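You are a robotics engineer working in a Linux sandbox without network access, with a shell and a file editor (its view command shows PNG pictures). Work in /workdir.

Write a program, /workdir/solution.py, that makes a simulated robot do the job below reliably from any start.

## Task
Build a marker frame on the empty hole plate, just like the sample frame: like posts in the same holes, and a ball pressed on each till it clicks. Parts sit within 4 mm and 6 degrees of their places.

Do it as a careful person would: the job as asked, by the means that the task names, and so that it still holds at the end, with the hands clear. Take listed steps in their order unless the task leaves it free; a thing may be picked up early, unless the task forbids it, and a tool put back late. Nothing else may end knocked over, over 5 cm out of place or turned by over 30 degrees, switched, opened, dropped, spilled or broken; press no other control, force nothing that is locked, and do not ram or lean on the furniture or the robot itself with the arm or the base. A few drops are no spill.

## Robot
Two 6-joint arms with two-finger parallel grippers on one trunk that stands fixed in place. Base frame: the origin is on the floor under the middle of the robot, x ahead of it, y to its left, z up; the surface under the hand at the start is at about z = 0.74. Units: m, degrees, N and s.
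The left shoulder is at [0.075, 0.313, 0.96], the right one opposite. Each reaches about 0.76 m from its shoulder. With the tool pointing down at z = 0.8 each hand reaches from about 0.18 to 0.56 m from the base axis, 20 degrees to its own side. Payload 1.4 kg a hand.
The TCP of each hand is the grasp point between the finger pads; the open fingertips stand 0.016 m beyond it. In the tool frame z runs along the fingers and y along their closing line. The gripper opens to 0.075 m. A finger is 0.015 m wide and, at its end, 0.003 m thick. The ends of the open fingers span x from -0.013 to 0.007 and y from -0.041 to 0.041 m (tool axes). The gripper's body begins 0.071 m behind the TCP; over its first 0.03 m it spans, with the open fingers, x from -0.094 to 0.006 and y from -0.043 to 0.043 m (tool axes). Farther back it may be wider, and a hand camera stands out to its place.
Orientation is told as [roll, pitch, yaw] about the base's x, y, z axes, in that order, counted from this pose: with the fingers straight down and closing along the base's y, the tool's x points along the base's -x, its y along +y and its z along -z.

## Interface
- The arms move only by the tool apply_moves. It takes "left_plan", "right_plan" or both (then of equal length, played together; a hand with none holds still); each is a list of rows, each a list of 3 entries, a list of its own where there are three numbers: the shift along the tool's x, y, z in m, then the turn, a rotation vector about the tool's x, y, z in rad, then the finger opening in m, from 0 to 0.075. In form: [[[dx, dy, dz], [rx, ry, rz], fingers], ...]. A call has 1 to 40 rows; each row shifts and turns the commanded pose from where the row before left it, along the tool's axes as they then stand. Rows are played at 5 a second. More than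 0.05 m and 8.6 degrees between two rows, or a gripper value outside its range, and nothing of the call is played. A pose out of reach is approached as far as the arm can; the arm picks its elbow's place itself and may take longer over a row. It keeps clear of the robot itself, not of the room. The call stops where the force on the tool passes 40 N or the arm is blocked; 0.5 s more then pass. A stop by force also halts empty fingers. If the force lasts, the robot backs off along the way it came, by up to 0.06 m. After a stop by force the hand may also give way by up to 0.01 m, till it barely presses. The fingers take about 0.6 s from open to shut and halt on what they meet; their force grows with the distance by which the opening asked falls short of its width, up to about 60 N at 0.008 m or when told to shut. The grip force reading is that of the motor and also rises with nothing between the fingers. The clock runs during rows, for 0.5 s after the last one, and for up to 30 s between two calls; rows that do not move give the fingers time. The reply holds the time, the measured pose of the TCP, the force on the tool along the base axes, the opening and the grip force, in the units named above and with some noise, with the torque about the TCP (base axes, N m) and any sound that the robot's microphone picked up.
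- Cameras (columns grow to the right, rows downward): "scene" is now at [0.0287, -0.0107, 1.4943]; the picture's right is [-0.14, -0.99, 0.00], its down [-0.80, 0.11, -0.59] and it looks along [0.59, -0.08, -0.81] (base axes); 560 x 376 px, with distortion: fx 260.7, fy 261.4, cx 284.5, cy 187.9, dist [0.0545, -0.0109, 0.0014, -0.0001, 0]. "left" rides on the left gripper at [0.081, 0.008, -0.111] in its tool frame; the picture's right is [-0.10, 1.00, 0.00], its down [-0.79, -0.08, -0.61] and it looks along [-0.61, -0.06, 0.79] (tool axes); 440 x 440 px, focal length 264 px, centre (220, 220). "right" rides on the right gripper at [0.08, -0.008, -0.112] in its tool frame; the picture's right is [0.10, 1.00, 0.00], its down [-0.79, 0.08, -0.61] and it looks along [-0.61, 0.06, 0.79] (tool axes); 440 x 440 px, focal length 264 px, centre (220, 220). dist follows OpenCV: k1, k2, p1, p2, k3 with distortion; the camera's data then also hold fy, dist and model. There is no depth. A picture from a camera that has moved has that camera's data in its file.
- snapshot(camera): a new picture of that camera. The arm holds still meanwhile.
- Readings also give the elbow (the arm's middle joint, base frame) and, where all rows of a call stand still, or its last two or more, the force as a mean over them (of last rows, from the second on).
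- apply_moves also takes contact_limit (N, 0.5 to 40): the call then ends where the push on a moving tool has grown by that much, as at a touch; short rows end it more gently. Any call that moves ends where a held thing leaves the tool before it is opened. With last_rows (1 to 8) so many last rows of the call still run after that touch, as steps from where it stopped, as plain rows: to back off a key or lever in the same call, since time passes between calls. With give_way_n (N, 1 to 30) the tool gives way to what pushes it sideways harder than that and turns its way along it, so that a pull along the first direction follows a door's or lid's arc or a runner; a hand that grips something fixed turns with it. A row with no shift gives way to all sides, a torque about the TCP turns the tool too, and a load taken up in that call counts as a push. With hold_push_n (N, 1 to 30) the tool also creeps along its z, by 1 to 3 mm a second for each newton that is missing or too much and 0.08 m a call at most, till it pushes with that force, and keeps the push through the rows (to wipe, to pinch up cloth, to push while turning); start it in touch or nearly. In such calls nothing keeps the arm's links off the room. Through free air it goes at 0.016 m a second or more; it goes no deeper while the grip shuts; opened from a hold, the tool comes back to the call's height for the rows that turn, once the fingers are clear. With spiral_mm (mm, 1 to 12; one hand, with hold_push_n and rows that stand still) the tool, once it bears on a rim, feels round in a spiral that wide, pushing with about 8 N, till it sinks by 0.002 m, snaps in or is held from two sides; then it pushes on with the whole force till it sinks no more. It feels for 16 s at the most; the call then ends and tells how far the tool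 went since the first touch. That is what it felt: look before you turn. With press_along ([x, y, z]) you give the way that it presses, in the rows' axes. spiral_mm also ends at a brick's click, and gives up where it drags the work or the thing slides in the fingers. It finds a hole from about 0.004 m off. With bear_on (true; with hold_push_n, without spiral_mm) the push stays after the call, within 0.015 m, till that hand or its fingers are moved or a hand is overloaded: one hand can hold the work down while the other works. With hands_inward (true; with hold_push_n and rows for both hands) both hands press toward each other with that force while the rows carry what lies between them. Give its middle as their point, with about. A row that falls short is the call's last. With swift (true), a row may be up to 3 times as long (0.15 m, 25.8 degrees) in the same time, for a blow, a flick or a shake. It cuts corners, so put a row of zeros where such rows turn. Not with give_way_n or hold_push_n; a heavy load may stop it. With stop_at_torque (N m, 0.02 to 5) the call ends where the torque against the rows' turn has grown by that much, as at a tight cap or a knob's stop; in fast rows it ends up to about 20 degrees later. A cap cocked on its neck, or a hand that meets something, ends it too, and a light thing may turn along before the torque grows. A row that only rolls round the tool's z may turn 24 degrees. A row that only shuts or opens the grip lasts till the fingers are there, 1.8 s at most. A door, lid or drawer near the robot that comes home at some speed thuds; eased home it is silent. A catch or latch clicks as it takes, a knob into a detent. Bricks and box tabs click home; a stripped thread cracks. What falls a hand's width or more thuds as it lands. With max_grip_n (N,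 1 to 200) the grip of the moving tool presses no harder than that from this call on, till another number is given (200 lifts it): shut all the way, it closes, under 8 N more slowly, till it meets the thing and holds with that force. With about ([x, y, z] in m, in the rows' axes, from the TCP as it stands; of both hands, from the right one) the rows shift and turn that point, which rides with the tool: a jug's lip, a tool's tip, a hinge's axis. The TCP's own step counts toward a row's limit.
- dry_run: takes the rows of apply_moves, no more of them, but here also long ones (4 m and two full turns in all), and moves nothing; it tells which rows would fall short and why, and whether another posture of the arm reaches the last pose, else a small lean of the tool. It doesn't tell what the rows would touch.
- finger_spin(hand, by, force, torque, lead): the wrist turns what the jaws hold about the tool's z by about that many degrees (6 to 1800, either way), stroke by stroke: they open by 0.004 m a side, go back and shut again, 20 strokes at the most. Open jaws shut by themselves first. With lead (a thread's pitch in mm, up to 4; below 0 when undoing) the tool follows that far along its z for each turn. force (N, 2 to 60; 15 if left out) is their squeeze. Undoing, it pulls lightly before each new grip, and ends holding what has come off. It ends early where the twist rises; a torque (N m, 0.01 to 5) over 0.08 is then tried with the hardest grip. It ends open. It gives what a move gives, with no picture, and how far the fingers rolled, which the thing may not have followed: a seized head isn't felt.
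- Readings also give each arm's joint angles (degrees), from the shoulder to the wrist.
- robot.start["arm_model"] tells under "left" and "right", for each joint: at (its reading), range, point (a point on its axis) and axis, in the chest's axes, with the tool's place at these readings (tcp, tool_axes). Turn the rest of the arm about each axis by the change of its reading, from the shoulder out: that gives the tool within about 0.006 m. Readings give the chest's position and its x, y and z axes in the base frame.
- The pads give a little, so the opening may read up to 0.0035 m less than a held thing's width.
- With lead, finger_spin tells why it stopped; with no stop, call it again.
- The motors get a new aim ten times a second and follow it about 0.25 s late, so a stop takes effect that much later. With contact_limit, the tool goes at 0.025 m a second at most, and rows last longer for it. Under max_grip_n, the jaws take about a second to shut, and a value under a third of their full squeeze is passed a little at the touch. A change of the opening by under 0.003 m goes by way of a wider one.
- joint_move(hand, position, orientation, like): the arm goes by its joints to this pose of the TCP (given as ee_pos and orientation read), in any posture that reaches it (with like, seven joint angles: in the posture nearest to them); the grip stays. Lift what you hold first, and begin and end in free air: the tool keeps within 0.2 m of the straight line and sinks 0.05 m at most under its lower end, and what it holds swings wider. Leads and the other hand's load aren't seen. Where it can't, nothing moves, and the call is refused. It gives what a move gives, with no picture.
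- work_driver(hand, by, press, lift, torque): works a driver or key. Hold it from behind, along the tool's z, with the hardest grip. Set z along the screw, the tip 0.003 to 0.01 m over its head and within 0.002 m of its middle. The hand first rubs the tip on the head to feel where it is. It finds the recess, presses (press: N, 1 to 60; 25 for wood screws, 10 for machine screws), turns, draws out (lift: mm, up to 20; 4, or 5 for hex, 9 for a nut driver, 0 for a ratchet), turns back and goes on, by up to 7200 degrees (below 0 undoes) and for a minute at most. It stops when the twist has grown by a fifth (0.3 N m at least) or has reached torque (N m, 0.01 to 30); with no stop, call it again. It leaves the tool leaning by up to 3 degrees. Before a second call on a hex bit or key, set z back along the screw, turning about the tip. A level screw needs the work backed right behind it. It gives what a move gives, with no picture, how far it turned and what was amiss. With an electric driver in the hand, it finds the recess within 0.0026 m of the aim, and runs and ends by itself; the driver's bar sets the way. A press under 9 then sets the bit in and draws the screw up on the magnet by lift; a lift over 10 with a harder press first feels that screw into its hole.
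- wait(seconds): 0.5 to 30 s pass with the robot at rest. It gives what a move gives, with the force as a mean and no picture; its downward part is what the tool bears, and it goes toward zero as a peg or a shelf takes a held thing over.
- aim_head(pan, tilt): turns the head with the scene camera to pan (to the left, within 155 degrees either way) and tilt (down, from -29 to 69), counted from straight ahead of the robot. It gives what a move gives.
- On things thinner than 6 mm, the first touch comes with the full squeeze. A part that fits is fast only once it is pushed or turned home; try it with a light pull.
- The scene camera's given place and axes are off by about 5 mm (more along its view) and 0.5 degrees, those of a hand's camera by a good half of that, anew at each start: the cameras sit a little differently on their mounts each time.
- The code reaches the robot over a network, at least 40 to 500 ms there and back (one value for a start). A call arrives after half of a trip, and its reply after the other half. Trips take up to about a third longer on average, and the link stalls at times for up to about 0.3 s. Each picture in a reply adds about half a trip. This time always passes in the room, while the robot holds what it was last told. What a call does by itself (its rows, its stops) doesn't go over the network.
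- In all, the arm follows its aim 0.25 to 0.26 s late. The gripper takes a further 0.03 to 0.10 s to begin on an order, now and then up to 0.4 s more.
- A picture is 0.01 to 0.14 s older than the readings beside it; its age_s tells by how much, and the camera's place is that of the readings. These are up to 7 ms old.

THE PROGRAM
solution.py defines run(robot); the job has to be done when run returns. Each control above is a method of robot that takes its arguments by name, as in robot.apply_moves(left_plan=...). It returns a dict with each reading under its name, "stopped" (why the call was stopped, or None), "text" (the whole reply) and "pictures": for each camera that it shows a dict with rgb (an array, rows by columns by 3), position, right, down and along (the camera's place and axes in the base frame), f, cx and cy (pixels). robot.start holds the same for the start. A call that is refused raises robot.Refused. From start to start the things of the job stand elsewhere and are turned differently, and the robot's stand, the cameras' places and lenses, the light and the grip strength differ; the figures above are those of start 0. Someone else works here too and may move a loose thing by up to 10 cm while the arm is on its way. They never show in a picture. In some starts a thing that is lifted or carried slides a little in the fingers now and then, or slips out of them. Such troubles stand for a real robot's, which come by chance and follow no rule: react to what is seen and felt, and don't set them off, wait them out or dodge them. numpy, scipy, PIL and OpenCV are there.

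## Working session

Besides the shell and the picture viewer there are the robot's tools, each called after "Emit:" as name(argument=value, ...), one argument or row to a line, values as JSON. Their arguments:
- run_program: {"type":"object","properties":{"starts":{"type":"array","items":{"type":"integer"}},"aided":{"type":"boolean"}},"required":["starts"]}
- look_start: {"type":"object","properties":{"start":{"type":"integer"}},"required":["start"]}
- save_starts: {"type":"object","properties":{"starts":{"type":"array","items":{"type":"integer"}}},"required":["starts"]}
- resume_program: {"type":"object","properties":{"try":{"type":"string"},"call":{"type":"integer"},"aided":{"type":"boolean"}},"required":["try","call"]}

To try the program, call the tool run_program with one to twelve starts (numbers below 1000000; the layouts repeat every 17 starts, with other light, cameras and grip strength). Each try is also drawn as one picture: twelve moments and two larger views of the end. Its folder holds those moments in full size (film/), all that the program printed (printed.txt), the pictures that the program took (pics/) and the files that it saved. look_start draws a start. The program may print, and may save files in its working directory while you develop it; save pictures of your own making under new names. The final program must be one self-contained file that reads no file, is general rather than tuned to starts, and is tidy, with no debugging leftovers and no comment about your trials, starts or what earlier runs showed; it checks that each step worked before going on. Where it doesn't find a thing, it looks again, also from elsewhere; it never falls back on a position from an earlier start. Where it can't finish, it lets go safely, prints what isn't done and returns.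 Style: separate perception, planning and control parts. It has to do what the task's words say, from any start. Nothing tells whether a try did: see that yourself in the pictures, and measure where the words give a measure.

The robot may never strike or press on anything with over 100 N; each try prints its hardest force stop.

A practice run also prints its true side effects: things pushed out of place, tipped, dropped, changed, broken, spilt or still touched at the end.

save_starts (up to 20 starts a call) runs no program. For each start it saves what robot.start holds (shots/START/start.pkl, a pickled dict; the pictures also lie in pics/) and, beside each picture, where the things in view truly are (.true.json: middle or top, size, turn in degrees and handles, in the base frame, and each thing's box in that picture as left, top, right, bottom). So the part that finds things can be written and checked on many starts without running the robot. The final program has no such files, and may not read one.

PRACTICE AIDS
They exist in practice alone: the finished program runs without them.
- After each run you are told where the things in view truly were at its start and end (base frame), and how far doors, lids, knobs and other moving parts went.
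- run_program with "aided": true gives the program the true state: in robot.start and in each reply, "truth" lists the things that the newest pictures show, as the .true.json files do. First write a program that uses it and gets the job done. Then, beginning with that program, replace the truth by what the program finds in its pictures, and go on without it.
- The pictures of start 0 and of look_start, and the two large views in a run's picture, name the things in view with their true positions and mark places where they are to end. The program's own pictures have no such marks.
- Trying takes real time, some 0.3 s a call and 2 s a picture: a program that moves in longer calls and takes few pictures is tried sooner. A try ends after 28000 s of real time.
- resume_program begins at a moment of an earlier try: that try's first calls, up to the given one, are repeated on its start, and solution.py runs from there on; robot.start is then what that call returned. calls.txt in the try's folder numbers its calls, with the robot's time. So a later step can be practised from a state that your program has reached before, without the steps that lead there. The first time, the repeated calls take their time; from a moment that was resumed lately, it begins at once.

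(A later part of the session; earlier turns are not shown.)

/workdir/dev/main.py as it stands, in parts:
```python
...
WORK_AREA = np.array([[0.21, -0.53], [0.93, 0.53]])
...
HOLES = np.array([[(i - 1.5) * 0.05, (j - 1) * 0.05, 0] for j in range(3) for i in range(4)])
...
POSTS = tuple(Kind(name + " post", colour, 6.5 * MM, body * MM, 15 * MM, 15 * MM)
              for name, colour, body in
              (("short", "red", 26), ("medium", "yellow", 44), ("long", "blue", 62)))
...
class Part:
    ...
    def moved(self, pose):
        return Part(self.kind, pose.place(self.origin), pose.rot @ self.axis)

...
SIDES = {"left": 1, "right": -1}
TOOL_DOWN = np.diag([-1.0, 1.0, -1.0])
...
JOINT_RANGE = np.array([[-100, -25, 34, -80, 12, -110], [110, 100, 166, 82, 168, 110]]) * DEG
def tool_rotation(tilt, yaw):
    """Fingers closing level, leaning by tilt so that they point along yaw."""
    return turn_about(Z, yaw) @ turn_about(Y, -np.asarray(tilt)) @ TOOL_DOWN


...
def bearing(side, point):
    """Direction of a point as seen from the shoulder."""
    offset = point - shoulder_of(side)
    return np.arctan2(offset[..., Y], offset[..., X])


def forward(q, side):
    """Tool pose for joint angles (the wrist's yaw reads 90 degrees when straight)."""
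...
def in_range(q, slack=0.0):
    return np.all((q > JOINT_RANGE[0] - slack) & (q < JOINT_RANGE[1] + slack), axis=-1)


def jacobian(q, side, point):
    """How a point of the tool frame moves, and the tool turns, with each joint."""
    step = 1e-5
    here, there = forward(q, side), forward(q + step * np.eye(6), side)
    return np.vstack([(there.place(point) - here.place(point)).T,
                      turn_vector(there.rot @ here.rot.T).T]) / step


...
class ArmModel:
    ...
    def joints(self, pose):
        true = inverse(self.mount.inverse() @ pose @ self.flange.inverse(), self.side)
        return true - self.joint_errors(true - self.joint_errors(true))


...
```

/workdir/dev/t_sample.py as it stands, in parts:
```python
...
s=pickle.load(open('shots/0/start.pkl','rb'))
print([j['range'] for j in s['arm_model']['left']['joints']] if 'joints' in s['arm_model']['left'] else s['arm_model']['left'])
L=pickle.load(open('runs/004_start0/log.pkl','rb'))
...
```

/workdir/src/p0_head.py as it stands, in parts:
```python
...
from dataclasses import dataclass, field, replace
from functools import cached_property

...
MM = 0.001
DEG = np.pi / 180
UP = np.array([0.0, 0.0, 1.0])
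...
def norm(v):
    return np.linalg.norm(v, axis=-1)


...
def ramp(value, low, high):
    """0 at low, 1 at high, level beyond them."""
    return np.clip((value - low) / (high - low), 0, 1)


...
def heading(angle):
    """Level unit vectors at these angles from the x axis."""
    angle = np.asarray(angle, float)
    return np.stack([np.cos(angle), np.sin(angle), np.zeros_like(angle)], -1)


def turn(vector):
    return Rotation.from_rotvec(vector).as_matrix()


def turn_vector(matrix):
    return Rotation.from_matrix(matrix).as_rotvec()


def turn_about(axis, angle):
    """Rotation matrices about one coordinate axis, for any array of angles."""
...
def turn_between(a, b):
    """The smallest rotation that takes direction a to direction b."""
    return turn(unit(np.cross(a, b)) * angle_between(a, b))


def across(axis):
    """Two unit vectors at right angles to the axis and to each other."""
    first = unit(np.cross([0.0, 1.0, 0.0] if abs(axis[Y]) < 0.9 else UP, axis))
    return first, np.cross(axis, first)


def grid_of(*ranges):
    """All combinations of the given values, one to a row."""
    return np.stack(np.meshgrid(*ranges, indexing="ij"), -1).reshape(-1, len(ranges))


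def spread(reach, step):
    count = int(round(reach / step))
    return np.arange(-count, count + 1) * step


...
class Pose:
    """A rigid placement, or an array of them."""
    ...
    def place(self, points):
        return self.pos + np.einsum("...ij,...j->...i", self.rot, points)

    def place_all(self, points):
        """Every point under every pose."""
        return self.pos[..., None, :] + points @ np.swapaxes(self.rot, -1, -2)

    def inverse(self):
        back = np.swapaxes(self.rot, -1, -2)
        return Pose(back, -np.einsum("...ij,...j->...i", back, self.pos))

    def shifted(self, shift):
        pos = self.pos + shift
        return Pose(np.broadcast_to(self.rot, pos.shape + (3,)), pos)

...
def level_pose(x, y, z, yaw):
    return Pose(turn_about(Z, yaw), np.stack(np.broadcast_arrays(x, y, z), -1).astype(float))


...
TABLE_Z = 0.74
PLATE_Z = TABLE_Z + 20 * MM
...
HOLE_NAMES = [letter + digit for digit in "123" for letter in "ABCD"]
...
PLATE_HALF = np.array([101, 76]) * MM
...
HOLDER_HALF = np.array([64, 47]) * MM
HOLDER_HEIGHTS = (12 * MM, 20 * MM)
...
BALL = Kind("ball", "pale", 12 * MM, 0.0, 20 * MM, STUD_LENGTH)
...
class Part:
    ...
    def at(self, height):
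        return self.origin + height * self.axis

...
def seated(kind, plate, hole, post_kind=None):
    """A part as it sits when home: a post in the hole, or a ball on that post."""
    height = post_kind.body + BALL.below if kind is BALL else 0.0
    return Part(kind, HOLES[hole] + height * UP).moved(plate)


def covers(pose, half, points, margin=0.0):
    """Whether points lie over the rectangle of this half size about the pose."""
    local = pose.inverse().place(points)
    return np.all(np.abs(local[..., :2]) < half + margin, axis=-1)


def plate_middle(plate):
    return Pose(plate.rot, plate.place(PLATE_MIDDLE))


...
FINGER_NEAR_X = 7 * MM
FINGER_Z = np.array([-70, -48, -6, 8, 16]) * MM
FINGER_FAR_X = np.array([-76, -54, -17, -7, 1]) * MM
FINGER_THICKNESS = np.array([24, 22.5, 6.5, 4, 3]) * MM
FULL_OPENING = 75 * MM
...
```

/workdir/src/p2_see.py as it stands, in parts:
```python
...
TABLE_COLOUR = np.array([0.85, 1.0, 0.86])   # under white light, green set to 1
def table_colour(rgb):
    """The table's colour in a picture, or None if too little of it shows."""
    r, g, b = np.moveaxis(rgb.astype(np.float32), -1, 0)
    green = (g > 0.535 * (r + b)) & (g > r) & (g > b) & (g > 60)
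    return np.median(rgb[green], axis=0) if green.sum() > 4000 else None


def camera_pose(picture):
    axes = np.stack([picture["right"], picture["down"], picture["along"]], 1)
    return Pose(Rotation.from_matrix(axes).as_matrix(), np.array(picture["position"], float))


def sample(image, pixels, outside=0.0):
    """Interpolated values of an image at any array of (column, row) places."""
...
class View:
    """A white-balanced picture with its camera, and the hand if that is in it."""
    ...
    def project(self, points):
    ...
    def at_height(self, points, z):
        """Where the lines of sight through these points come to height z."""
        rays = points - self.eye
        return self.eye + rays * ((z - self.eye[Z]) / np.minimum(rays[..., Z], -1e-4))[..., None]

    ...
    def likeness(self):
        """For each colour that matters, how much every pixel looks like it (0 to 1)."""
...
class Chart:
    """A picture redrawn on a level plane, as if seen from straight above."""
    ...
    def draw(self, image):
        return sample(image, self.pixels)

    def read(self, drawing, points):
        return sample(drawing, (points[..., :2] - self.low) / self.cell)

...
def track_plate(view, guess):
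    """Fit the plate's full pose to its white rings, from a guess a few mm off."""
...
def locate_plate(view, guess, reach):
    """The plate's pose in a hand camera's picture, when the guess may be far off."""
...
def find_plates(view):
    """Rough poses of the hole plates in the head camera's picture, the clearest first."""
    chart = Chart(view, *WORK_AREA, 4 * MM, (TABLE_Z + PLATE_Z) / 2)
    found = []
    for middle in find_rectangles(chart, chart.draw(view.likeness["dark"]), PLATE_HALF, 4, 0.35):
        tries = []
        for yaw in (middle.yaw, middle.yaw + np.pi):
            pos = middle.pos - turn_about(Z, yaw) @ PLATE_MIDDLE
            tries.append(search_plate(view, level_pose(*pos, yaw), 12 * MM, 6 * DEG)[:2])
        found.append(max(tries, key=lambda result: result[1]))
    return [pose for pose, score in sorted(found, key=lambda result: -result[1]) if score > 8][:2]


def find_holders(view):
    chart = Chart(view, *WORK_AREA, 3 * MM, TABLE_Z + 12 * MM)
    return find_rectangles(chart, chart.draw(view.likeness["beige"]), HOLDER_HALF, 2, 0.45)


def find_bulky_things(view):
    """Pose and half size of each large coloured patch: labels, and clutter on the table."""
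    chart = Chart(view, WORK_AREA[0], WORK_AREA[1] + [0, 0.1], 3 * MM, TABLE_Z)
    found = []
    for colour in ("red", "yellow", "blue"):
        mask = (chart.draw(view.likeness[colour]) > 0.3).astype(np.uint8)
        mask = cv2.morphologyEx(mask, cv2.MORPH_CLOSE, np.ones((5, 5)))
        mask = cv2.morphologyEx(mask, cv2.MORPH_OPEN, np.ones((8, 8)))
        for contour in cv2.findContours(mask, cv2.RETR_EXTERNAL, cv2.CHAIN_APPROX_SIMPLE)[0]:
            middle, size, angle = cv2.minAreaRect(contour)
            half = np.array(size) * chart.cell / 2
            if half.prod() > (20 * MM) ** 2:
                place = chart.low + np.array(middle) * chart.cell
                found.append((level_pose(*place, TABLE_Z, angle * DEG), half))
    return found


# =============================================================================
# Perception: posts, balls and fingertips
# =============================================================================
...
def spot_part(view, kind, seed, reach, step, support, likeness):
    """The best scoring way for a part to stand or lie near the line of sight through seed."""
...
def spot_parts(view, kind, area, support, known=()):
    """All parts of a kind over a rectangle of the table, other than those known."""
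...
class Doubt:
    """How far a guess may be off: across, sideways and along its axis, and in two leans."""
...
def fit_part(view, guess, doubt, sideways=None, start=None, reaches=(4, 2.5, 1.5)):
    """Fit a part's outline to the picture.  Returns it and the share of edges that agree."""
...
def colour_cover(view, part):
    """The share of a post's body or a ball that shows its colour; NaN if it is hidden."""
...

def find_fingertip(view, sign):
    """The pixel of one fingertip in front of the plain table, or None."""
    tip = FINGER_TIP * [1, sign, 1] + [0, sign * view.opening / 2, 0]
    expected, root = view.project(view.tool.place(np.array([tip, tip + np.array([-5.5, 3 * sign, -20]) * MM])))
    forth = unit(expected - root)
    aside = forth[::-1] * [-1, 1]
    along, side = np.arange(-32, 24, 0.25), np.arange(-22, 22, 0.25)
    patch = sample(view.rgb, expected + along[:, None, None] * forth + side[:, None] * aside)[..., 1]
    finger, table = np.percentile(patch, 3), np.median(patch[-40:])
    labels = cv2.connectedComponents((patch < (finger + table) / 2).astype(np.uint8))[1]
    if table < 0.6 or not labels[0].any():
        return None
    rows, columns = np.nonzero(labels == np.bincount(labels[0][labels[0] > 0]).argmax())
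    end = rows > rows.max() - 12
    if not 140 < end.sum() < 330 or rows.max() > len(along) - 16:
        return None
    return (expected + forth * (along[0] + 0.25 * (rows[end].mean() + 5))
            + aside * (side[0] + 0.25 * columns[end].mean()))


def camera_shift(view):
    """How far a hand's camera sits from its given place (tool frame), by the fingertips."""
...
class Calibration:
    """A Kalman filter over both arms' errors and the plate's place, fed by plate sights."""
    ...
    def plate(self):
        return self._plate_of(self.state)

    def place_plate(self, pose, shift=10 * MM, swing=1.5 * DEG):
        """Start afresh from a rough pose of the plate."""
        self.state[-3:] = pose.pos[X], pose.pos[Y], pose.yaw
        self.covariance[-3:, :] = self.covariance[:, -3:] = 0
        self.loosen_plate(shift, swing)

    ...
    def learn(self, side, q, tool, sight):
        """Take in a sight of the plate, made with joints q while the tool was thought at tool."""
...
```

View /workdir/dev/v/m.png

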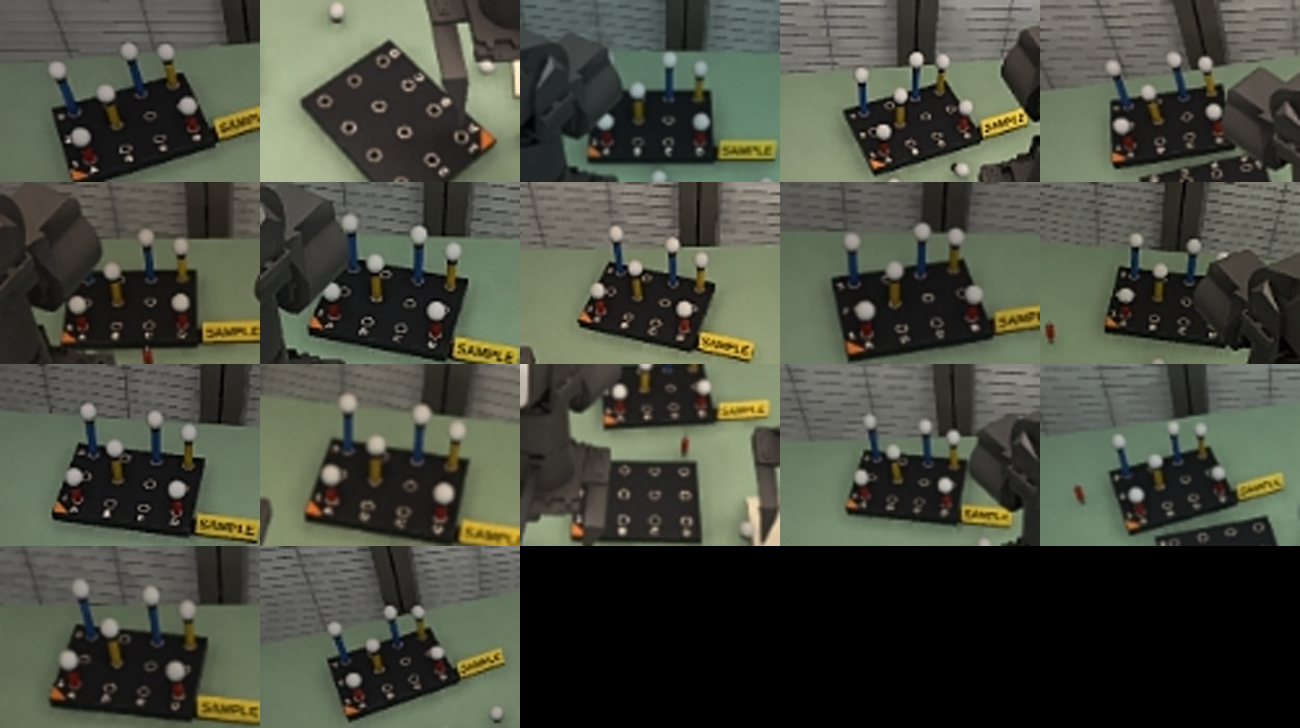

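```bash
cd /workdir; cat > src/p3_plan.py <<'E'
# =============================================================================
# Planning: what is where, and room for the hand
# =============================================================================

@dataclass(frozen=True, eq=False)
class Block:
    """Something in the way: a rounded rectangle, from the floor up to its pose."""
    pose: Pose
    half: np.ndarray
    radius: float = 0.0

    @classmethod
    def around(cls, part):
        radius = part.kind.radius
        low, high = part.at(radius - part.kind.below), part.at(part.kind.above - radius)
        middle, run = (low + high) / 2, high - low
        pose = level_pose(*middle[:2], max(low[Z], high[Z]) + radius, np.arctan2(run[Y], run[X]))
        return cls(pose, np.array([norm(run[:2]) / 2, 0]), radius)

    def gaps(self, points):
        local = (points - self.pose.pos) @ self.pose.rot
        x, y = np.abs(local[..., X]) - self.half[X], np.abs(local[..., Y]) - self.half[Y]
        beside = np.hypot(np.maximum(x, 0), np.maximum(y, 0)) - self.radius
        above = local[..., Z]
        return np.where(np.minimum(beside, above) > 0, np.hypot(beside, above), np.maximum(beside, above))


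TABLE = Block(level_pose(0.57, 0, TABLE_Z, 0), np.array([0.5, 0.7]))
BACK_WALL = Block(level_pose(1.45, 0, 2, 0), np.array([0.5, 1.0]))


def least_gaps(blocks, poses, points):
    """For each pose and block, how near these points of the tool come to it."""
    placed = poses.place_all(points)
    reach = norm(points).max() + 0.05
    gaps = [block.gaps(placed).min(-1) if block.gaps(poses.pos).min() < reach
            else np.full(poses.pos.shape[:-1], 0.05) for block in blocks]
    return np.stack(gaps, -1)


@lru_cache
def hand_points(opening):
    """Points on the skin of the fingers, the gripper's body and its camera."""
    half = []
    for z in np.array([16, 8, 1, -6, -16, -26, -37, -48, -60]) * MM:
        far, thickness = np.interp(z, FINGER_Z, FINGER_FAR_X), np.interp(z, FINGER_Z, FINGER_THICKNESS)
        xs = np.linspace(far, FINGER_NEAR_X, 2 + int((FINGER_NEAR_X - far) / (14 * MM)))
        half.append(grid_of(xs, opening / 2 + np.array([0, thickness]), [z]))
    half.append(grid_of(np.linspace(-94, 6, 7), [8, 26, 44], [-71]) * MM)
    half.append(grid_of([-94, 6], [8, 26, 44], [-90, -115, -145]) * MM)
    half.append(grid_of([30, 50], [8], [-135]) * MM)
    half.append(grid_of([62, 81, 100], [9, 27], [-130, -105]) * MM)
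    half = np.vstack(half)
    return np.vstack([half, half * [1, -1, 1]])


def part_points(part):
    """Points on the skin of a part."""
    first, second = across(part.axis)
    ring = np.array([first, second, -first, -second]) * part.kind.radius
    heights = np.linspace(-part.kind.below, part.kind.body, 5)
    return (part.origin + heights[:, None, None] * part.axis + ring).reshape(-1, 3)


@dataclass(frozen=True)
class Slot:
    """One part of the frame: a post in a hole, or the ball on that post."""
    kind: Kind
    hole: int
    post: Kind

    def __str__(self):
        return f"{self.kind.name} at {HOLE_NAMES[self.hole]}"

    def on(self, plate):
        return seated(self.kind, plate, self.hole, self.post)

    @property
    def base(self):
        return Slot(self.post, self.hole, self.post)


@dataclass(frozen=True)
class Layout:
    """Where everything on the table is."""
    plate: Pose
    fixtures: tuple    # blocks for the sample, the holders and other clutter
    holders: tuple
    loose: tuple
    filled: frozenset

    def parts(self):
        return [*self.loose, *(slot.on(self.plate) for slot in self.filled)]

    def blocks(self, but=None):
        parts = [part for part in self.parts() if part is not but]
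        return [TABLE, BACK_WALL, Block(plate_middle(self.plate), PLATE_HALF), *self.fixtures,
                *map(Block.around, parts)]

    def support(self, kind, point):
        """The height of what a part at this place rests on."""
        if covers(plate_middle(self.plate), PLATE_HALF, point):
            return PLATE_Z
        if any(covers(holder, HOLDER_HALF, point) for holder in self.holders):
            return TABLE_Z + HOLDER_HEIGHTS[kind is not BALL]
        return TABLE_Z


# =============================================================================
# Planning: grips and stances
# =============================================================================

SPINS = np.arange(0, 360, 10) * DEG
GRIP_TILTS = np.arange(-55, 61, 5) * DEG
CAMERA_IN_TOOL = np.array([81, 0, -111]) * MM
LOOK_LIFT = 55 * MM
IMPOSSIBLE = 1000.0


def pick_opening(kind):
    return 2 * kind.radius + 20 * MM


def grip_on(kind, tilt, lying):
    """A part in the tool frame, held so that the tool leans by tilt when it is upright."""
    axis = np.array([-np.sin(tilt), 0, -np.cos(tilt)])
    if kind is BALL:
        return Part(kind, np.array([1.5, 0, 8.5] if lying else [-1, 0, 4]) * MM, axis)
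    pad = np.array([3.5, 0, 13] if lying else [2, 0, 10]) * MM
    inset = 6 * MM if lying else min(kind.body / 2 - 1 * MM, 16 * MM)
    return Part(kind, pad - axis * (kind.body - inset), axis)


def tool_poses(grip, part, spins):
    """The tool poses that put the gripped part where part is, at these spins about its axis."""
    upright = tool_rotation(np.arctan2(-grip.axis[X], -grip.axis[Z]), 0.0)
    upright = turn_between(upright @ grip.axis, UP) @ upright
    rot = turn_between(UP, part.axis) @ turn_about(Z, spins) @ upright
    return Pose(rot, part.origin - rot @ grip.origin)


@dataclass(frozen=True)
class Stance:
    cost: float
    spin: float


def best_stance(model, grip, part, blocks, spins=SPINS):
    """The spin about a part's axis that gives the hand most ease, room and sight."""
    poses = tool_poses(grip, part, spins)
    q = model.joints(poses)
    possible = in_range(q) & in_range(model.joints(poses.shifted(LOOK_LIFT * UP)), 3 * DEG)
    possible &= poses.rot[:, Z, Z] < -0.4
    if not possible.any():
        return Stance(IMPOSSIBLE, 0.0)
    poses, q, spins = poses[possible], q[possible], spins[possible]
    gaps = least_gaps(blocks, poses, hand_points(pick_opening(part.kind)))
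    wanted = np.array([18 * MM if block.radius else 10 * MM for block in blocks])
    crowding = np.sum((np.maximum(wanted - gaps, 0) / (5 * MM)) ** 2, -1)
    crowding[np.any(gaps < wanted / 7, -1)] = IMPOSSIBLE
    sight_lines = np.linspace([grip.tip, grip.origin], [CAMERA_IN_TOOL] * 2, 14)[2:].reshape(-1, 3)
    parts = [block for block in blocks if block.radius] or [BACK_WALL]
    hidden = 2 * ramp(least_gaps(parts, poses, sight_lines).min(-1), 9 * MM, 2 * MM)
    strain = ((q[:, 5] / (80 * DEG)) ** 2 + ((q[:, 4] - np.pi / 2) / (45 * DEG)) ** 2
              + 1.5 * ramp(q[:, 2], 55 * DEG, 34 * DEG) + 30 * poses.rot[:, Z, Y] ** 2)
    costs = crowding + hidden + strain
    return Stance(min(costs.min(), IMPOSSIBLE), spins[costs.argmin()])


def tilt_cost(tilt, pressing):
    """Pressing is surest with the camera looking down on the work at a slant."""
    if not pressing:
        return (tilt / (45 * DEG)) ** 2
    return ((tilt - 12 * DEG) / (18 * DEG)) ** 2


def nearest_pose(grip, part, tool):
    """The tool pose that puts the gripped part where part is, turning least from tool."""
    rot = turn_between(tool.rot @ grip.axis, part.axis) @ tool.rot
    return Pose(rot, part.origin - rot @ grip.origin)


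# =============================================================================
# Planning: paths
# =============================================================================

ROW_STEP, ROW_TURN = 22 * MM, 5 * DEG


def straight(start, end, step=ROW_STEP):
    """Poses on the straight way from start to end, without start."""
    swing = turn_vector(end.rot @ start.rot.T)
    count = int(np.ceil(max(norm(end.pos - start.pos) / step, norm(swing) / ROW_TURN, 1)))
    shares = np.linspace(0, 1, count + 1)[1:, None]
    return Pose(turn(shares * swing) @ start.rot, start.pos + shares * (end.pos - start.pos))


def sweep(model, start, end):
    """Joint angles on the way from one pose to another, slowing toward the end."""
    first, last = model.joints(start), model.joints(end)
    rows = max(norm(end.pos - start.pos) / ROW_STEP, np.abs(last - first).max() / ROW_TURN)
    shares = np.linspace(0, 1, int(1.15 * rows) + 3)[1:, None]
    return first + (1 - (1 - shares) ** 1.5) * (last - first)


def route(model, start, end, blocks, points):
    """Joint angles that rise, cross and sink from start to end, as low as leaves room."""
    best = (-np.inf, None)
    for level in np.arange(min(start.pos[Z], end.pos[Z]), 1.0, 10 * MM):
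        first, last = (pose.shifted(max(level - pose.pos[Z], 0) * UP) for pose in (start, end))
        crossing = sweep(model, first, last)
        path = [model.joints(straight(start, first))] if level > start.pos[Z] else []
        path += [crossing] + ([model.joints(straight(last, end, 15 * MM))] if level > end.pos[Z] else [])
        path = np.vstack(path)
        if not in_range(path, 6 * DEG).all():
            continue
        halfway = (crossing + np.vstack([model.joints(first), crossing[:-1]])) / 2
        gap = least_gaps(blocks, model.pose(np.vstack([crossing, halfway])), points).min()
        if gap > best[0]:
            best = (gap, path)
        if gap > 22 * MM:
            break
    return best[1]


def park_pose(side):
    """Where a hand hides nothing from the head camera."""
    return Pose(tool_rotation(0.0, 20 * DEG * side), np.array([0.27, 0.42 * side, 0.96]))


def viewing_poses(model, plate, blocks, count):
    """Tool poses, as unlike each other as may be, from which the camera sees the plate."""
    tilt, swing, distance, aside = grid_of(np.array([0, 15, 30]) * DEG, spread(50 * DEG, 25 * DEG),
                                           [0.24, 0.29, 0.34], spread(20 * DEG, 20 * DEG)).T
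    yaw = bearing(model.side, plate.pos) + swing
    slant = np.minimum(tilt + 18 * DEG, 45 * DEG)
    eye = plate.pos + distance[:, None] * (np.cos(slant)[:, None] * UP
                                           - np.sin(slant)[:, None] * heading(yaw + aside))
    rot = tool_rotation(tilt, yaw)
    poses = Pose(rot, eye - rot @ CAMERA_IN_TOOL)
    q = model.joints(poses)
    usable = in_range(q) & (least_gaps(blocks, poses, hand_points(FULL_OPENING)).min(-1) > 30 * MM)
    usable &= poses.pos[:, X] > 0.25
    poses, q = poses[usable], q[usable] * [3, 1.5, 1, 1.5, 1.5, 1]
    if not len(q):
        return []
    chosen = [norm(q - q.mean(0)).argmin()]
    while len(chosen) < min(count, len(q)):
        chosen.append(norm(q[:, None] - q[chosen]).min(1).argmax())
    return [poses[index] for index in chosen[:1] + sorted(chosen[1:], key=lambda i: q[i, 5])]
E
cat > src/p4_ctrl.py <<'E'
# =============================================================================
# Control
# =============================================================================

class Setback(Exception):
    """A step did not work; the job has to look again and go on from there."""


JOINTS = np.arange(6)
JOINT_SETS = grid_of(*[[False, True]] * 6)
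BACKLASH = np.array([0.13, 0.07, 0.0, 0.05, 0.12, 0.07]) * DEG
STIFFNESS = np.array([80.0, 80.0, 80.0, 10.0, 10.0, 10.0])


def fewest_joints(slopes, error):
    """Joint changes that mend a weighted error, leaving alone joints that would add more."""
    leverage = norm(slopes.T)
    best = (np.inf, None)
    for used in JOINT_SETS:
        part = slopes * used
        change = np.linalg.solve(part.T @ part + np.diag((0.15 * leverage) ** 2), part.T @ error)
        cost = (np.sum((part @ change - error) ** 2)
                + np.sum(used * leverage ** 2 * ((0.06 * DEG) ** 2 + (0.15 * change) ** 2)))
        if cost < best[0]:
            best = (cost, change)
    return best[1]


class Arm:
    """One arm with its gripper and camera.  Poses given to it are true ones.

    Its joints are soft and stick.  Long moves therefore lead each joint by its
    friction, and fine ones are made of short pulses; both learn as they go.
    """

    def __init__(self, robot, name, calibration, table):
        self.robot, self.name, self.side = robot, name, SIDES[name]
        self.calibration = calibration
        self.lag = np.array([[0.35, 1.8, 1.15, 1.4, 1.05, 0.85],      # backward
                             [0.35, 1.3, 0.8, 1.3, 1.05, 0.85]]) * DEG    # forward
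        self.breakaway = 0.3 * DEG + 1.1 * self.lag
        self.opening, self.held = FULL_OPENING, None
        self.q = self.links = None
        self._read(robot.start)
        self.aim = None
        picture = robot.start["pictures"][name]
        self.given_camera = self.camera = forward(self.q, self.side).inverse() @ camera_pose(picture)
        self.table = table

    @property
    def model(self):
        return self.calibration.models[self.side]

    @property
    def pose(self):
        return self.model.pose(self.links)

    def _take(self, pose):
        self.q = inverse(pose, self.side)
        before = self.q if self.links is None else self.links
        self.links = np.clip(before, self.q - BACKLASH, self.q + BACKLASH)

    def _read(self, reply):
        rot = Rotation.from_euler("xyz", reply[self.name + "_orientation"], degrees=True).as_matrix()
        self._take(Pose(rot @ TOOL_DOWN, np.array(reply[self.name + "_ee_pos"])))
        self.width = reply[self.name + "_opening"]
        self.force = np.array(reply[self.name + "_force"])
        self.reply = reply

    def look(self):
        picture = self.robot.snapshot(camera=self.name)["pictures"][self.name]
        self._take(camera_pose(picture) @ self.given_camera.inverse())
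        self.picture = picture
        return self.view()

    def view(self):
        """The last picture, placed by what is now known of the arm."""
        return View(self.picture, self.pose @ self.camera, self.table, self.pose, self.width)

    def wait(self, seconds=0.5):
        self._read(self.robot.wait(seconds=seconds))

    def anchor(self):
        """Make the commanded pose known again by commanding one outright."""
        pose = forward(self.q, self.side)
        angles = Rotation.from_matrix(pose.rot @ TOOL_DOWN).as_euler("xyz", degrees=True)
        self._read(self.robot.joint_move(hand=self.name, position=pose.pos.tolist(),
                                         orientation=angles.tolist(),
                                         like=self.reply[self.name + "_joint angles"]))
        self.aim = pose

    def play(self, aims, opening=None, **options):
        """Command these joint angles, one row each; returns the reply's text."""
        if self.aim is None:
            self.anchor()
        self.opening = self.opening if opening is None else opening
        rows, poses = [], []
        last = self.aim
        for aim in np.clip(aims, JOINT_RANGE[0] - 7 * DEG, JOINT_RANGE[1] + 5 * DEG):
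            goal = forward(aim, self.side)
            swing = turn_vector(last.rot.T @ goal.rot)
            count = int(max(norm(goal.pos - last.pos) / 0.0495, norm(swing) / (8.5 * DEG))) + 1
            shift = (goal.pos - last.pos) / count
            for _ in range(count):
                rows.append([(shift @ last.rot).tolist(), (swing / count).tolist(), float(self.opening)])
                last = Pose(last.rot @ turn(swing / count), last.pos + shift)
                poses.append(last)
            last = goal
        text = ""
        for first in range(0, len(rows), 40):
            reply = self.robot.apply_moves(**{self.name + "_plan": rows[first:first + 40]}, **options)
            self._read(reply)
            text += reply["text"]
            self.aim = poses[:first + 40][-1]
            if reply["stopped"] or "out of reach" in reply["text"]:
                self.aim = None
                break
        return text

    def lead(self, way):
        return way * self.lag[(way > 0).astype(int), JOINTS]

    def follow(self, path, opening=None):
        """Move through these joint angles."""
        steps = np.diff(np.vstack([self.links, path]), axis=0)
        way = np.clip(steps / (0.08 * DEG), -1, 1)
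        aims = path + self.lead(way) + way * BACKLASH
        self.play(np.vstack([aims, aims[-1]]), opening)
        if self.aim is None:
            raise Setback(f"the {self.name} arm was stopped: {self.reply['stopped']}")
        sure = (np.abs(steps[-2:].sum(0)) > 0.5 * DEG) & (np.abs(way[-2:].mean(0)) > 0.99)
        row = (way[-1] > 0).astype(int)
        seen = np.clip((aims[-1] - self.q) * way[-1], 0.5 * self.lag[row, JOINTS], 1.6 * self.lag[row, JOINTS])
        self.lag[row, JOINTS] += 0.3 * sure * (seen - self.lag[row, JOINTS])

    def go_straight(self, pose, opening=None, step=12 * MM):
        path = self.model.joints(straight(self.pose, pose, step))
        if not in_range(path, 6 * DEG).all():
            raise Setback(f"the {self.name} arm does not reach")
        self.follow(path, opening)

    def travel(self, pose, blocks, opening=None):
        points = hand_points(self.opening if self.held is None else 2 * self.held.kind.radius)
        if self.held is not None:
            points = np.vstack([points, part_points(self.held)])
        path = route(self.model, self.pose, pose, blocks, points)
        if path is None:
            raise Setback(f"the {self.name} arm finds no way")
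        self.follow(path, opening)

    def pulse(self, change, learn=True):
        """Shift the joints by a small change, with a short push past their friction."""
        way = np.sign(change)
        row = (way > 0).astype(int)
        change = change + way * BACKLASH - (self.q - self.links) * np.abs(way)
        count = 1 + int(np.abs(change).max() > 0.6 * DEG) + int(np.abs(change).max() > 1.5 * DEG)
        gain = (0.33, 0.65, 0.85)[count - 1]
        start = self.q
        push = way * self.breakaway[row, JOINTS] * (1, 0.92, 0.85)[count - 1] + change / gain
        text = self.play([start] + [start + push] * count + [start + change])
        if learn and count == 1:
            short = (change - (self.q - start)) * way / gain
            self.breakaway[row, JOINTS] += np.clip(0.5 * short, -0.3 * DEG, 0.3 * DEG)
        return text

    def error(self, goal, point, tolerance, lean):
        """How a point of the tool, and the tool's turn, miss the goal, in tolerances."""
        weights = np.zeros((6, 6))
        weights[:3, :3] = turn_about(Z, -np.arctan2(goal.rot[Y, Y], goal.rot[X, Y])) / np.array(tolerance)[:, None]
        weights[3:, 3:] = np.diag([1, 1, 0.5]) / lean
        miss = np.concatenate([goal.place(point) - self.pose.place(point), turn_vector(goal.rot @ self.pose.rot.T)])
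        return weights @ jacobian(self.q, self.side, point), weights @ miss

    def settle(self, goal, point, tolerance, lean=1.5 * DEG, tries=7):
        """Pulse until a point of the tool is within tolerance (sideways, forth, up) of the goal."""
        for _ in range(tries):
            slopes, miss = self.error(goal, point, tolerance, lean)
            change = fewest_joints(slopes, miss)
            if np.abs(miss).max() < 1 or not change.any():
                break
            self.pulse(change)
        return np.abs(self.error(goal, point, tolerance, lean)[1]).max() < 1.5

    def set_fingers(self, opening):
        self.play([self.q] * 2, opening)

    def push(self, change, point, force):
        """Move by a small change and then bear with this force at a point of the tool."""
        torque = jacobian(self.q, self.side, point)[:3].T @ force
        extra = change + torque / STIFFNESS
        aim = self.q + extra + self.lead(np.clip(extra / (0.3 * DEG), -1, 1))
        return self.play([self.q + 0.6 * (aim - self.q), aim, aim, aim])
E
sed -i 's/from functools import cached_property/from functools import cached_property, lru_cache/' src/p0_head.py
cat > dev/wrap.py <<'E'
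import pickle,glob,cv2,os,numpy as np
class Refused(Exception): pass
def load(run):
    L=pickle.load(open(run+'/log.pkl','rb'));out=[]
    for n,k,r in L:
        out.append((n,k,r))
    return out
def pack(r):
    if not isinstance(r,dict) or not r.get('pictures'): return r
    return dict(r,pictures={c:dict(p,rgb=cv2.imencode('.png',p['rgb'],[cv2.IMWRITE_PNG_COMPRESSION,1])[1]) for c,p in r['pictures'].items()})
def unpack(r):
    if not isinstance(r,dict) or not r.get('pictures'): return r
    return dict(r,pictures={c:dict(p,rgb=cv2.imdecode(p['rgb'],1)) for c,p in r['pictures'].items()})
class End(BaseException): pass
class Rec:
    """Records calls; replays the first `upto` calls of an earlier log."""
    def __init__(S,robot,run=None,upto=None):
        S.robot=robot;S.Refused=robot.Refused if robot else Refused
        S.old=load(run) if run else []
        if upto is not None:S.old=S.old[:upto+1]
        S.start=unpack(S.old[0][2]) if S.old else robot.start
        S.log=[('start',{},pack(dict(S.start)))];S.truth=None
    @property
    def n(S): return len(S.log)-1
    def __getattr__(S,name):
        def f(**k):
            if len(S.log)<len(S.old):
                n,k0,r=S.old[len(S.log)]
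                if n!=name: raise End(f'replay diverged at {len(S.log)}: {n} vs {name}')
                S.log.append((n,k0,r));r=unpack(r)
                if isinstance(r,str): raise S.Refused(r)
            else:
                if S.robot is None: raise End('end of log')
                try: r=getattr(S.robot,name)(**k)
                except S.Refused as e:
                    S.log.append((name,k,str(e)));raise
                S.log.append((name,k,pack(r)))
            if r.get('truth') is not None:S.truth=r['truth']
            return r
        return f
    def save(S): pickle.dump(S.log,open('log.pkl','wb'))
E
cat dev/build.sh; head -20 runs/004_start0/calls.txt | cut -c1-200
```

```text
#!/bin/bash
cd /workdir; cat src/p*.py > dev/main.py
1 3.1 s apply_moves
2 3.2 s snapshot
3 4.8 s apply_moves
4 4.8 s snapshot
5 6.6 s apply_moves
6 8.1 s apply_moves
7 8.2 s snapshot
8 9.7 s apply_moves
9 12.1 s apply_moves
10 12.1 s snapshot
11 13.7 s apply_moves
12 13.8 s snapshot
13 15.5 s apply_moves
14 15.6 s snapshot
15 17.4 s apply_moves
16 17.4 s snapshot
17 19.0 s apply_moves
18 19.0 s snapshot
19 20.6 s apply_moves
20 20.6 s snapshot
```

```bash
cd /workdir; cat > src/p5_job.py <<'E'
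# =============================================================================
# The job
# =============================================================================

HEAD_TILT = 55


class Job:
    def __init__(self, robot):
        self.robot = robot
        self.calibration = Calibration()
        pictures = robot.start["pictures"]
        colours = {name: table_colour(picture["rgb"]) for name, picture in pictures.items()}
        usual = next((colour for colour in colours.values() if colour is not None), 140 * TABLE_COLOUR)
        self.arms = [Arm(robot, name, self.calibration, usual if colours[name] is None else colours[name])
                     for name in SIDES]
        self.head_shift = np.zeros(3)
        self.sample, self.slots, self.layout = None, [], None

    # ------------------------------------------------------------- looking round

    def head_view(self):
        picture = self.robot.snapshot(camera="scene")["pictures"]["scene"]
        return View(picture, camera_pose(picture).shifted(self.head_shift), table_colour(picture["rgb"]))

    def park(self, arm):
        blocks = [TABLE] if self.layout is None else self.layout.blocks()
        arm.travel(park_pose(arm.side), blocks)

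    def survey(self):
        view = self.head_view()
        plates = find_plates(view)
        if self.sample is None:
            patterns = [read_pattern(view, plate) for plate in plates]
            index = int(np.argmax([len(pattern) for pattern in patterns]))
            self.sample = plates[index]
            for hole, kind in patterns[index].items():
                self.slots += [Slot(kind, hole, kind), Slot(BALL, hole, kind)]
            self.calibration.place_plate(plates[1 - index])
        plates.sort(key=lambda plate: norm(plate.pos - self.sample.pos))
        self.sample, plate = plates
        self.seen_plate = plate
        holders = find_holders(view)
        clutter = find_bulky_things(view)
        filled = frozenset() if self.layout is None else self.layout.filled
        models = [slot.on(self.sample) for slot in self.slots]
        fixtures = [Block(plate_middle(self.sample), PLATE_HALF), *map(Block.around, models),
                    *(Block(holder.shifted(8 * MM * UP), HOLDER_HALF) for holder in holders),
                    *(Block(*patch) for patch in clutter)]
        layout = Layout(self.calibration.plate, tuple(fixtures), tuple(holders), (), filled)
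        known = models + [slot.on(plate) for slot in filled]
        loose = find_loose_parts(view, layout.support, known, clutter)
        self.layout = replace(layout, loose=tuple(loose))

    def find_camera(self, arm):
        shifts = []
        for yaw in (0, -20, -35, 15, -50):
            arm.travel(Pose(tool_rotation(0.0, arm.side * yaw * DEG), np.array([0.3, 0.38 * arm.side, 0.9])),
                       self.layout.blocks())
            arm.look()
            colour = table_colour(arm.picture["rgb"])
            arm.table = arm.table if colour is None else colour
            shift = camera_shift(arm.view())
            print("shift", None if shift is None else shift * 1000)
            if shift is not None:
                if any(norm(shift - other) < 1 * MM for other in shifts):
                    shifts = [shift]
                    break
                shifts.append(shift)
        if shifts:
            arm.camera = arm.given_camera.shifted(np.median(shifts, axis=0))

    def sight_plate(self, arm, rough=False):
        """Learn from the plate in the arm's last picture; returns it as this arm now sees it."""
        view = arm.view()
        sight = None if rough else track_plate(view, self.calibration.plate)
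        sight = sight or locate_plate(view, self.calibration.plate, 30 * MM)
        if sight is None:
            return None
        in_tool = view.tool.inverse() @ sight.pose
        print("   plate", sight.rings, (sight.pose.pos - self.calibration.plate.pos) * 1000, turn_vector(sight.pose.rot @ self.calibration.plate.rot.T) / DEG)
        self.calibration.learn(arm.side, arm.links, view.tool, sight)
        self.layout = replace(self.layout, plate=self.calibration.plate)
        return arm.pose @ in_tool

    def calibrate(self, arm):
        self.find_camera(arm)
        for index, pose in enumerate(viewing_poses(arm.model, self.layout.plate, self.layout.blocks(), 6)):
            arm.travel(pose, self.layout.blocks())
            arm.look()
            self.sight_plate(arm, index < 3)
        self.park(arm)

    def prepare(self):
        for arm in self.arms:
            self.park(arm)
        self.robot.aim_head(pan=0, tilt=HEAD_TILT)
        self.survey()
        for arm in self.arms:
            self.calibrate(arm)
        self.head_shift = self.head_shift + self.calibration.plate.pos - self.seen_plate.pos
        self.survey()
E
python3 - <<'E'
s=open('/workdir/src/p2_see.py').read()
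old=s[s.index('def find_bulky_things'):s.index('# =============================================================================\n# Perception: posts, balls')]
new='''def find_bulky_things(view):
    """Large coloured patches, as (pose of the highest that their top may be, half size)."""
    chart = Chart(view, WORK_AREA[0], WORK_AREA[1] + [0.3, 0.4], 3 * MM, TABLE_Z)
    found = []
    for colour in ("red", "yellow", "blue"):
        mask = (chart.draw(view.likeness[colour]) > 0.2).astype(np.uint8)
        mask = cv2.morphologyEx(mask, cv2.MORPH_CLOSE, np.ones((5, 5)))
        mask = cv2.morphologyEx(mask, cv2.MORPH_OPEN, np.ones((9, 9)))
        for contour in cv2.findContours(mask, cv2.RETR_EXTERNAL, cv2.CHAIN_APPROX_SIMPLE)[0]:
            middle, size, angle = cv2.minAreaRect(contour)
            half = np.array(size) * chart.cell / 2
            if half.prod() > (20 * MM) ** 2:
                height = np.clip(3 * half.min() - 70 * MM, 5 * MM, 0.4)
                place = chart.low + np.array(middle) * chart.cell
                found.append((level_pose(*place, TABLE_Z + height, angle * DEG), half))
    return found


'''
s=s.replace(old,new)
s=s.replace('''def find_fingertip(view, sign):''','''def read_pattern(view, plate):
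    """The kind of post in each hole of a finished frame."""
    pattern = {}
    for hole in range(len(HOLES)):
        scores = [colour_cover(view, seated(kind, plate, hole))
                  * colour_cover(view, seated(BALL, plate, hole, kind)) for kind in POSTS]
        if np.nan_to_num(scores).max() > 0.12:
            pattern[hole] = POSTS[np.nanargmax(scores)]
    return pattern


def find_loose_parts(view, support, known, clutter):
    """The posts and balls that stand or lie about on the table."""
    ground = view.likeness["green"] + view.likeness["beige"]
    table = cv2.morphologyEx((view.likeness["green"] > 0.5).astype(np.uint8), cv2.MORPH_OPEN, np.ones((7, 7)))
    hull = cv2.convexHull(cv2.findNonZero(table))
    ring = heading(np.arange(16) * 22.5 * DEG) * 24 * MM
    parts = []
    for kind in (*POSTS, BALL):
        for score, part in spot_parts(view, kind, WORK_AREA, support, known):
            behind = view.at_height(part.middle, TABLE_Z)
            on_plate = support(BALL, behind) == PLATE_Z or support(BALL, part.middle) == PLATE_Z
            if (score > (0.55 if kind is BALL else 0.45)
                    and cv2.pointPolygonTest(hull, view.project(part.middle).tolist(), False) > 0
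                    and (on_plate or sample(ground, view.project(part.middle + ring)).mean() > 0.3)
                    and not any(covers(pose, half, behind, 4 * MM) for pose, half in clutter)):
                parts.append(part)
    return parts


def find_fingertip(view, sign):''')
open('/workdir/src/p2_see.py','w').write(s)
E
cat > dev/exp1.py <<'E'
from main import *
from wrap import *
np.set_printoptions(precision=2,suppress=True,linewidth=200)
def state(arm,tag,goal=None,point=np.zeros(3)):
    r=arm.reply
    e='' if goal is None else f'err {(arm.pose.place(point)-goal.place(point))*1000} rot {turn_vector(arm.pose.rot@goal.rot.T)/DEG}'
    extra={k:v for k,v in r.items() if not k.startswith(('left_','right_','chest','head')) and k not in('t','text','pictures','truth','arm_model') and v}
    print(f'[{arm.robot.n}] {tag} t={r["t"]} F={arm.force} w={arm.width*1000:.1f} {e} {extra or ""}')
def show(p): return f'{p.kind.name} {p.origin*1000} ax {p.axis}'
def pick(job,arm,part,grip):
    st=best_stance(arm.model,grip,part,job.layout.blocks(part));print('stance',st.cost,st.spin/DEG)
    goal=tool_poses(grip,part,st.spin)
    arm.travel(goal.shifted(LOOK_LIFT*UP),job.layout.blocks(),opening=pick_opening(part.kind)+6*MM);state(arm,'look',goal.shifted(LOOK_LIFT*UP))
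    v=arm.look();sc,p=spot_part(v,part.kind,part.middle,14*MM,0.7*MM,job.layout.support,v.likeness[part.kind.colour])
    D=Doubt((4*MM,4*MM,0.7*MM),(0.3*DEG,0.3*DEG))
    p2,ag=fit_part(v,p,D);print('seen',show(part),sc,show(p),ag,show(p2))
    goal=nearest_pose(grip,p2,goal)
    arm.go_straight(goal.shifted(25*MM*UP));state(arm,'pre',goal.shifted(25*MM*UP))
    p2,ag=fit_part(arm.look(),p2,D);print('seen',ag,show(p2));goal=nearest_pose(grip,p2,goal)
    arm.go_straight(goal.shifted(1*MM*UP),step=8*MM);state(arm,'at',goal)
    for k in range(2):
        ok=arm.settle(goal,np.zeros(3),(0.7*MM,1.2*MM,1*MM));state(arm,f'settled {ok}',goal)
        p2,ag=fit_part(arm.look(),p2,D);print('seen',ag,show(p2));goal=nearest_pose(grip,p2,goal)
    held0=p2.moved(arm.pose.inverse());print('before',show(held0))
    arm.set_fingers(0.0);state(arm,'shut',goal)
    v=arm.look();H=Doubt((1*MM,1.5*MM,1*MM),(1*DEG,2*DEG))
    h,ag=fit_part(v,held0.moved(arm.pose),H,arm.pose.rot[:,Y]);print('held',ag,show(h.moved(arm.pose.inverse())))
    arm.held=h.moved(arm.pose.inverse())
    for k in range(2):
        g=goal.shifted((10+12*k)*MM*UP);arm.go_straight(g,step=5*MM);state(arm,'lift',g)
    job.layout=replace(job.layout,loose=tuple(q for q in job.layout.loose if q is not part))
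    v=arm.look();h,ag=fit_part(v,arm.held.moved(arm.pose),H,arm.pose.rot[:,Y]);print('held',ag,show(h.moved(arm.pose.inverse())))
    arm.held=h.moved(arm.pose.inverse())
def hover(job,arm,slot,off=np.zeros(3)):
    target=slot.on(job.layout.plate);st=best_stance(arm.model,arm.held,target,job.layout.blocks());print('stance',st.cost,st.spin/DEG)
    goal=tool_poses(arm.held,target,st.spin);k=slot.kind
    arm.travel(goal.shifted((k.stroke+20*MM)*UP),job.layout.blocks());state(arm,'over',goal)
    H=Doubt((0.5*MM,0.5*MM,0.5*MM),(0.5*DEG,0.5*DEG))
    for i,lift in enumerate((5*MM,3*MM,3*MM)):
        arm.look();pl=job.sight_plate(arm);v=arm.view()
        h,ag=fit_part(v,arm.held.moved(arm.pose),H,arm.pose.rot[:,Y]);print('held',ag,show(h.moved(arm.pose.inverse())))
        if i==0:arm.held=h.moved(arm.pose.inverse())
        target=slot.on(pl)
        if k is BALL:
            p,ag=fit_part(v,slot.base.on(pl),Doubt((1*MM,1*MM,0.5*MM),(2*DEG,2*DEG)));print('post',ag,show(p.moved(slot.base.on(pl) and pl.inverse())))
        goal=nearest_pose(arm.held,target,goal).shifted(off);g=goal.shifted((k.stroke+lift)*UP)
        state(arm,'seen',g,arm.held.tip)
        if i==0:arm.go_straight(g,step=6*MM);state(arm,'down',g,arm.held.tip)
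        ok=arm.settle(g,arm.held.tip,(0.4*MM,0.4*MM,1.2*MM));state(arm,f'settled {ok}',g,arm.held.tip)
    return goal
def press(job,arm,slot,goal,snap=True):
    tip=arm.held.tip
    for i in range(7):
        left=(arm.pose.place(tip)-goal.place(tip))[Z]
        if left<2*MM:break
        g=goal.shifted(max(left-4*MM,0)*UP)
        arm.pulse(fewest_joints(*arm.error(g,tip,(0.4*MM,0.4*MM,1.5*MM),1.5*DEG)),learn=False);state(arm,'pulse',goal,tip)
    arm.look();job.sight_plate(arm)
    for F in (3,8,14,20):
        arm.push(np.zeros(6),tip,-F*UP);state(arm,f'push {F}',goal,tip)
    arm.look();job.sight_plate(arm)
    arm.play([arm.q]*2);state(arm,'relax',goal,tip)
    arm.set_fingers(pick_opening(slot.kind));arm.held=None;state(arm,'open',goal,tip)
    arm.go_straight(goal.shifted(45*MM*UP));arm.look();pl=job.sight_plate(arm)
    p,ag=fit_part(arm.view(),slot.on(pl),Doubt((1*MM,1*MM,4*MM),(2*DEG,2*DEG)));print('result',ag,show(p.moved(pl.inverse())))
    job.layout=replace(job.layout,filled=job.layout.filled|{slot})
    print([t for t in arm.robot.truth if t['name'].endswith(slot.kind.name) and norm(np.array(t['centre'][:2])-goal.pos[:2])<0.03 or t['name']=='hole plate'])
def main(R):
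    job=Job(R);job.prepare();print('slots',[str(s) for s in job.slots],'head shift',job.head_shift*1000)
    for p in job.layout.loose:print(show(p))
    L,Rr=job.arms;print(L.lag/DEG,Rr.lag/DEG)
    slot=[s for s in job.slots if s.hole==5 and s.kind is not BALL][0]
    part=min([p for p in job.layout.loose if p.kind is slot.kind],key=lambda p:p.origin[0])
    pick(job,L,part,grip_on(part.kind,15*DEG,False))
    press(job,L,slot,hover(job,L,slot));job.park(L)
    slot=[s for s in job.slots if s.hole==5 and s.kind is BALL][0]
    part=min([p for p in job.layout.loose if p.kind is BALL],key=lambda p:norm(p.origin[:2]-[0.43,-0.17]))
    pick(job,Rr,part,grip_on(BALL,20*DEG,False))
    press(job,Rr,slot,hover(job,Rr,slot));job.park(Rr)
    print(L.breakaway/DEG,Rr.breakaway/DEG)
E
cat > solution.py <<'E'
import sys; sys.path.insert(0,'/workdir/dev')
import exp1,wrap
def run(robot):
    R=wrap.Rec(robot)
    try: exp1.main(R)
    finally: R.save()
E
dev/build.sh; cat > dev/t_plan.py <<'E'
import sys,time;sys.path.insert(0,'/workdir/dev')
from main import *
import pickle
np.set_printoptions(precision=3,suppress=True,linewidth=200)
for run in ('005_start0','005_start2','005_start8','005_start13'):
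    L=pickle.load(open(f'runs/{run}/log.pkl','rb'))
    class R:
        start=L[0][2]
        def snapshot(s,camera):return L[3][2]
    j=Job(R());t0=time.time();j.survey();print(time.time()-t0,[str(s) for s in j.slots[::2]],[p.kind.name[0] for p in j.layout.loose],[(b.pose.pos,b.half) for b in j.layout.fixtures[15:]])
    for a in j.arms:
        t0=time.time();V=viewing_poses(a.model,j.layout.plate,j.layout.blocks(),6);print([v.pos for v in V],time.time()-t0)
        p=route(a.model,park_pose(a.side),V[0],j.layout.blocks(),hand_points(0.075));print(len(p),time.time()-t0)
E
python3 dev/t_plan.py
```

```text
4.671603441238403 ['short post at A1', 'short post at D1', 'medium post at B2', 'long post at A3', 'long post at C3', 'medium post at D3'] ['s', 's', 'm', 'm', 'l', 'l', 'b', 'b', 'b', 'b', 'b', 'b'] [(array([0.776, 0.003, 0.749]), array([0.026, 0.048])), (array([0.943, 0.713, 1.14 ]), array([0.346, 0.161]))]
[array([0.464, 0.073, 0.917]), array([0.487, 0.161, 0.945]), array([0.383, 0.082, 0.945]), array([0.429, 0.054, 0.909]), array([0.486, 0.04 , 0.875]), array([0.401, 0.008, 0.945])] 0.029880285263061523
22 0.037003517150878906
[array([0.474, 0.021, 0.874]), array([ 0.504, -0.066,  0.945]), array([0.449, 0.017, 0.874]), array([ 0.457, -0.028,  0.959]), array([ 0.463, -0.001,  0.874]), array([0.396, 0.072, 0.945])] 0.025270700454711914
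27 0.03416895866394043
4.13118314743042 ['short post at A1', 'short post at D1', 'medium post at B2', 'long post at A3', 'long post at C3', 'medium post at D3'] ['m', 'm', 'l', 'l', 'b', 'b', 'b', 'b', 'b', 'b', 'b'] []
[array([0.361, 0.026, 0.917]), array([0.485, 0.089, 0.945]), array([0.32 , 0.095, 0.945]), array([ 0.398, -0.015,  0.877]), array([0.288, 0.06 , 0.945]), array([ 0.31 , -0.103,  0.945])] 0.018680095672607422
23 0.025589466094970703
[array([ 0.36 , -0.041,  0.917]), array([ 0.482, -0.107,  0.945]), array([ 0.318, -0.11 ,  0.945]), array([ 0.404, -0.004,  0.877]), array([ 0.286, -0.073,  0.945]), array([0.313, 0.089, 0.945])] 0.016985177993774414
22 0.0224606990814209
5.8884642124176025 ['short post at A1', 'short post at D1', 'medium post at B2', 'long post at A3', 'long post at C3', 'medium post at D3'] ['s', 's', 'm', 'm', 'l', 'l', 'b', 'b', 'b', 'b', 'b', 'b'] [(array([ 0.772, -0.171,  0.745]), array([0.025, 0.052])), (array([0.989, 0.631, 1.14 ]), array([0.347, 0.162]))]
[array([0.489, 0.001, 0.909]), array([0.463, 0.048, 0.945]), array([ 0.532, -0.006,  0.874]), array([0.519, 0.081, 0.945]), array([ 0.511, -0.036,  0.874]), array([0.436, 0.009, 0.945])] 0.038049936294555664
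26 0.04698443412780762
[array([ 0.515, -0.064,  0.874]), array([ 0.529, -0.156,  0.945]), array([ 0.49 , -0.064,  0.874]), array([ 0.509, -0.067,  0.917]), array([ 0.5  , -0.085,  0.874]), array([0.448, 0.   , 0.945])] 0.032631635665893555
25 0.042443037033081055
4.73871922492981 ['short post at A1', 'short post at D1', 'medium post at B2', 'long post at A3', 'long post at C3', 'medium post at D3'] ['s', 's', 'm', 'm', 'l', 'l', 'b', 'b', 'b', 'b', 'b', 'b', 'b'] [(array([ 0.729, -0.058,  0.752]), array([0.05 , 0.027])), (array([0.938, 0.714, 1.14 ]), array([0.348, 0.159]))]
[array([0.31 , 0.079, 0.917]), array([0.433, 0.143, 0.945]), array([0.379, 0.048, 0.925]), array([0.35 , 0.014, 0.925]), array([0.272, 0.105, 0.909]), array([ 0.262, -0.051,  0.945])] 0.020975351333618164
20 0.02710556983947754
[array([0.316, 0.006, 0.917]), array([ 0.447, -0.039,  0.945]), array([ 0.285, -0.068,  0.945]), array([0.35 , 0.052, 0.877]), array([0.346, 0.015, 0.925]), array([0.282, 0.115, 0.909])] 0.017916440963745117
24 0.023268461227416992
```

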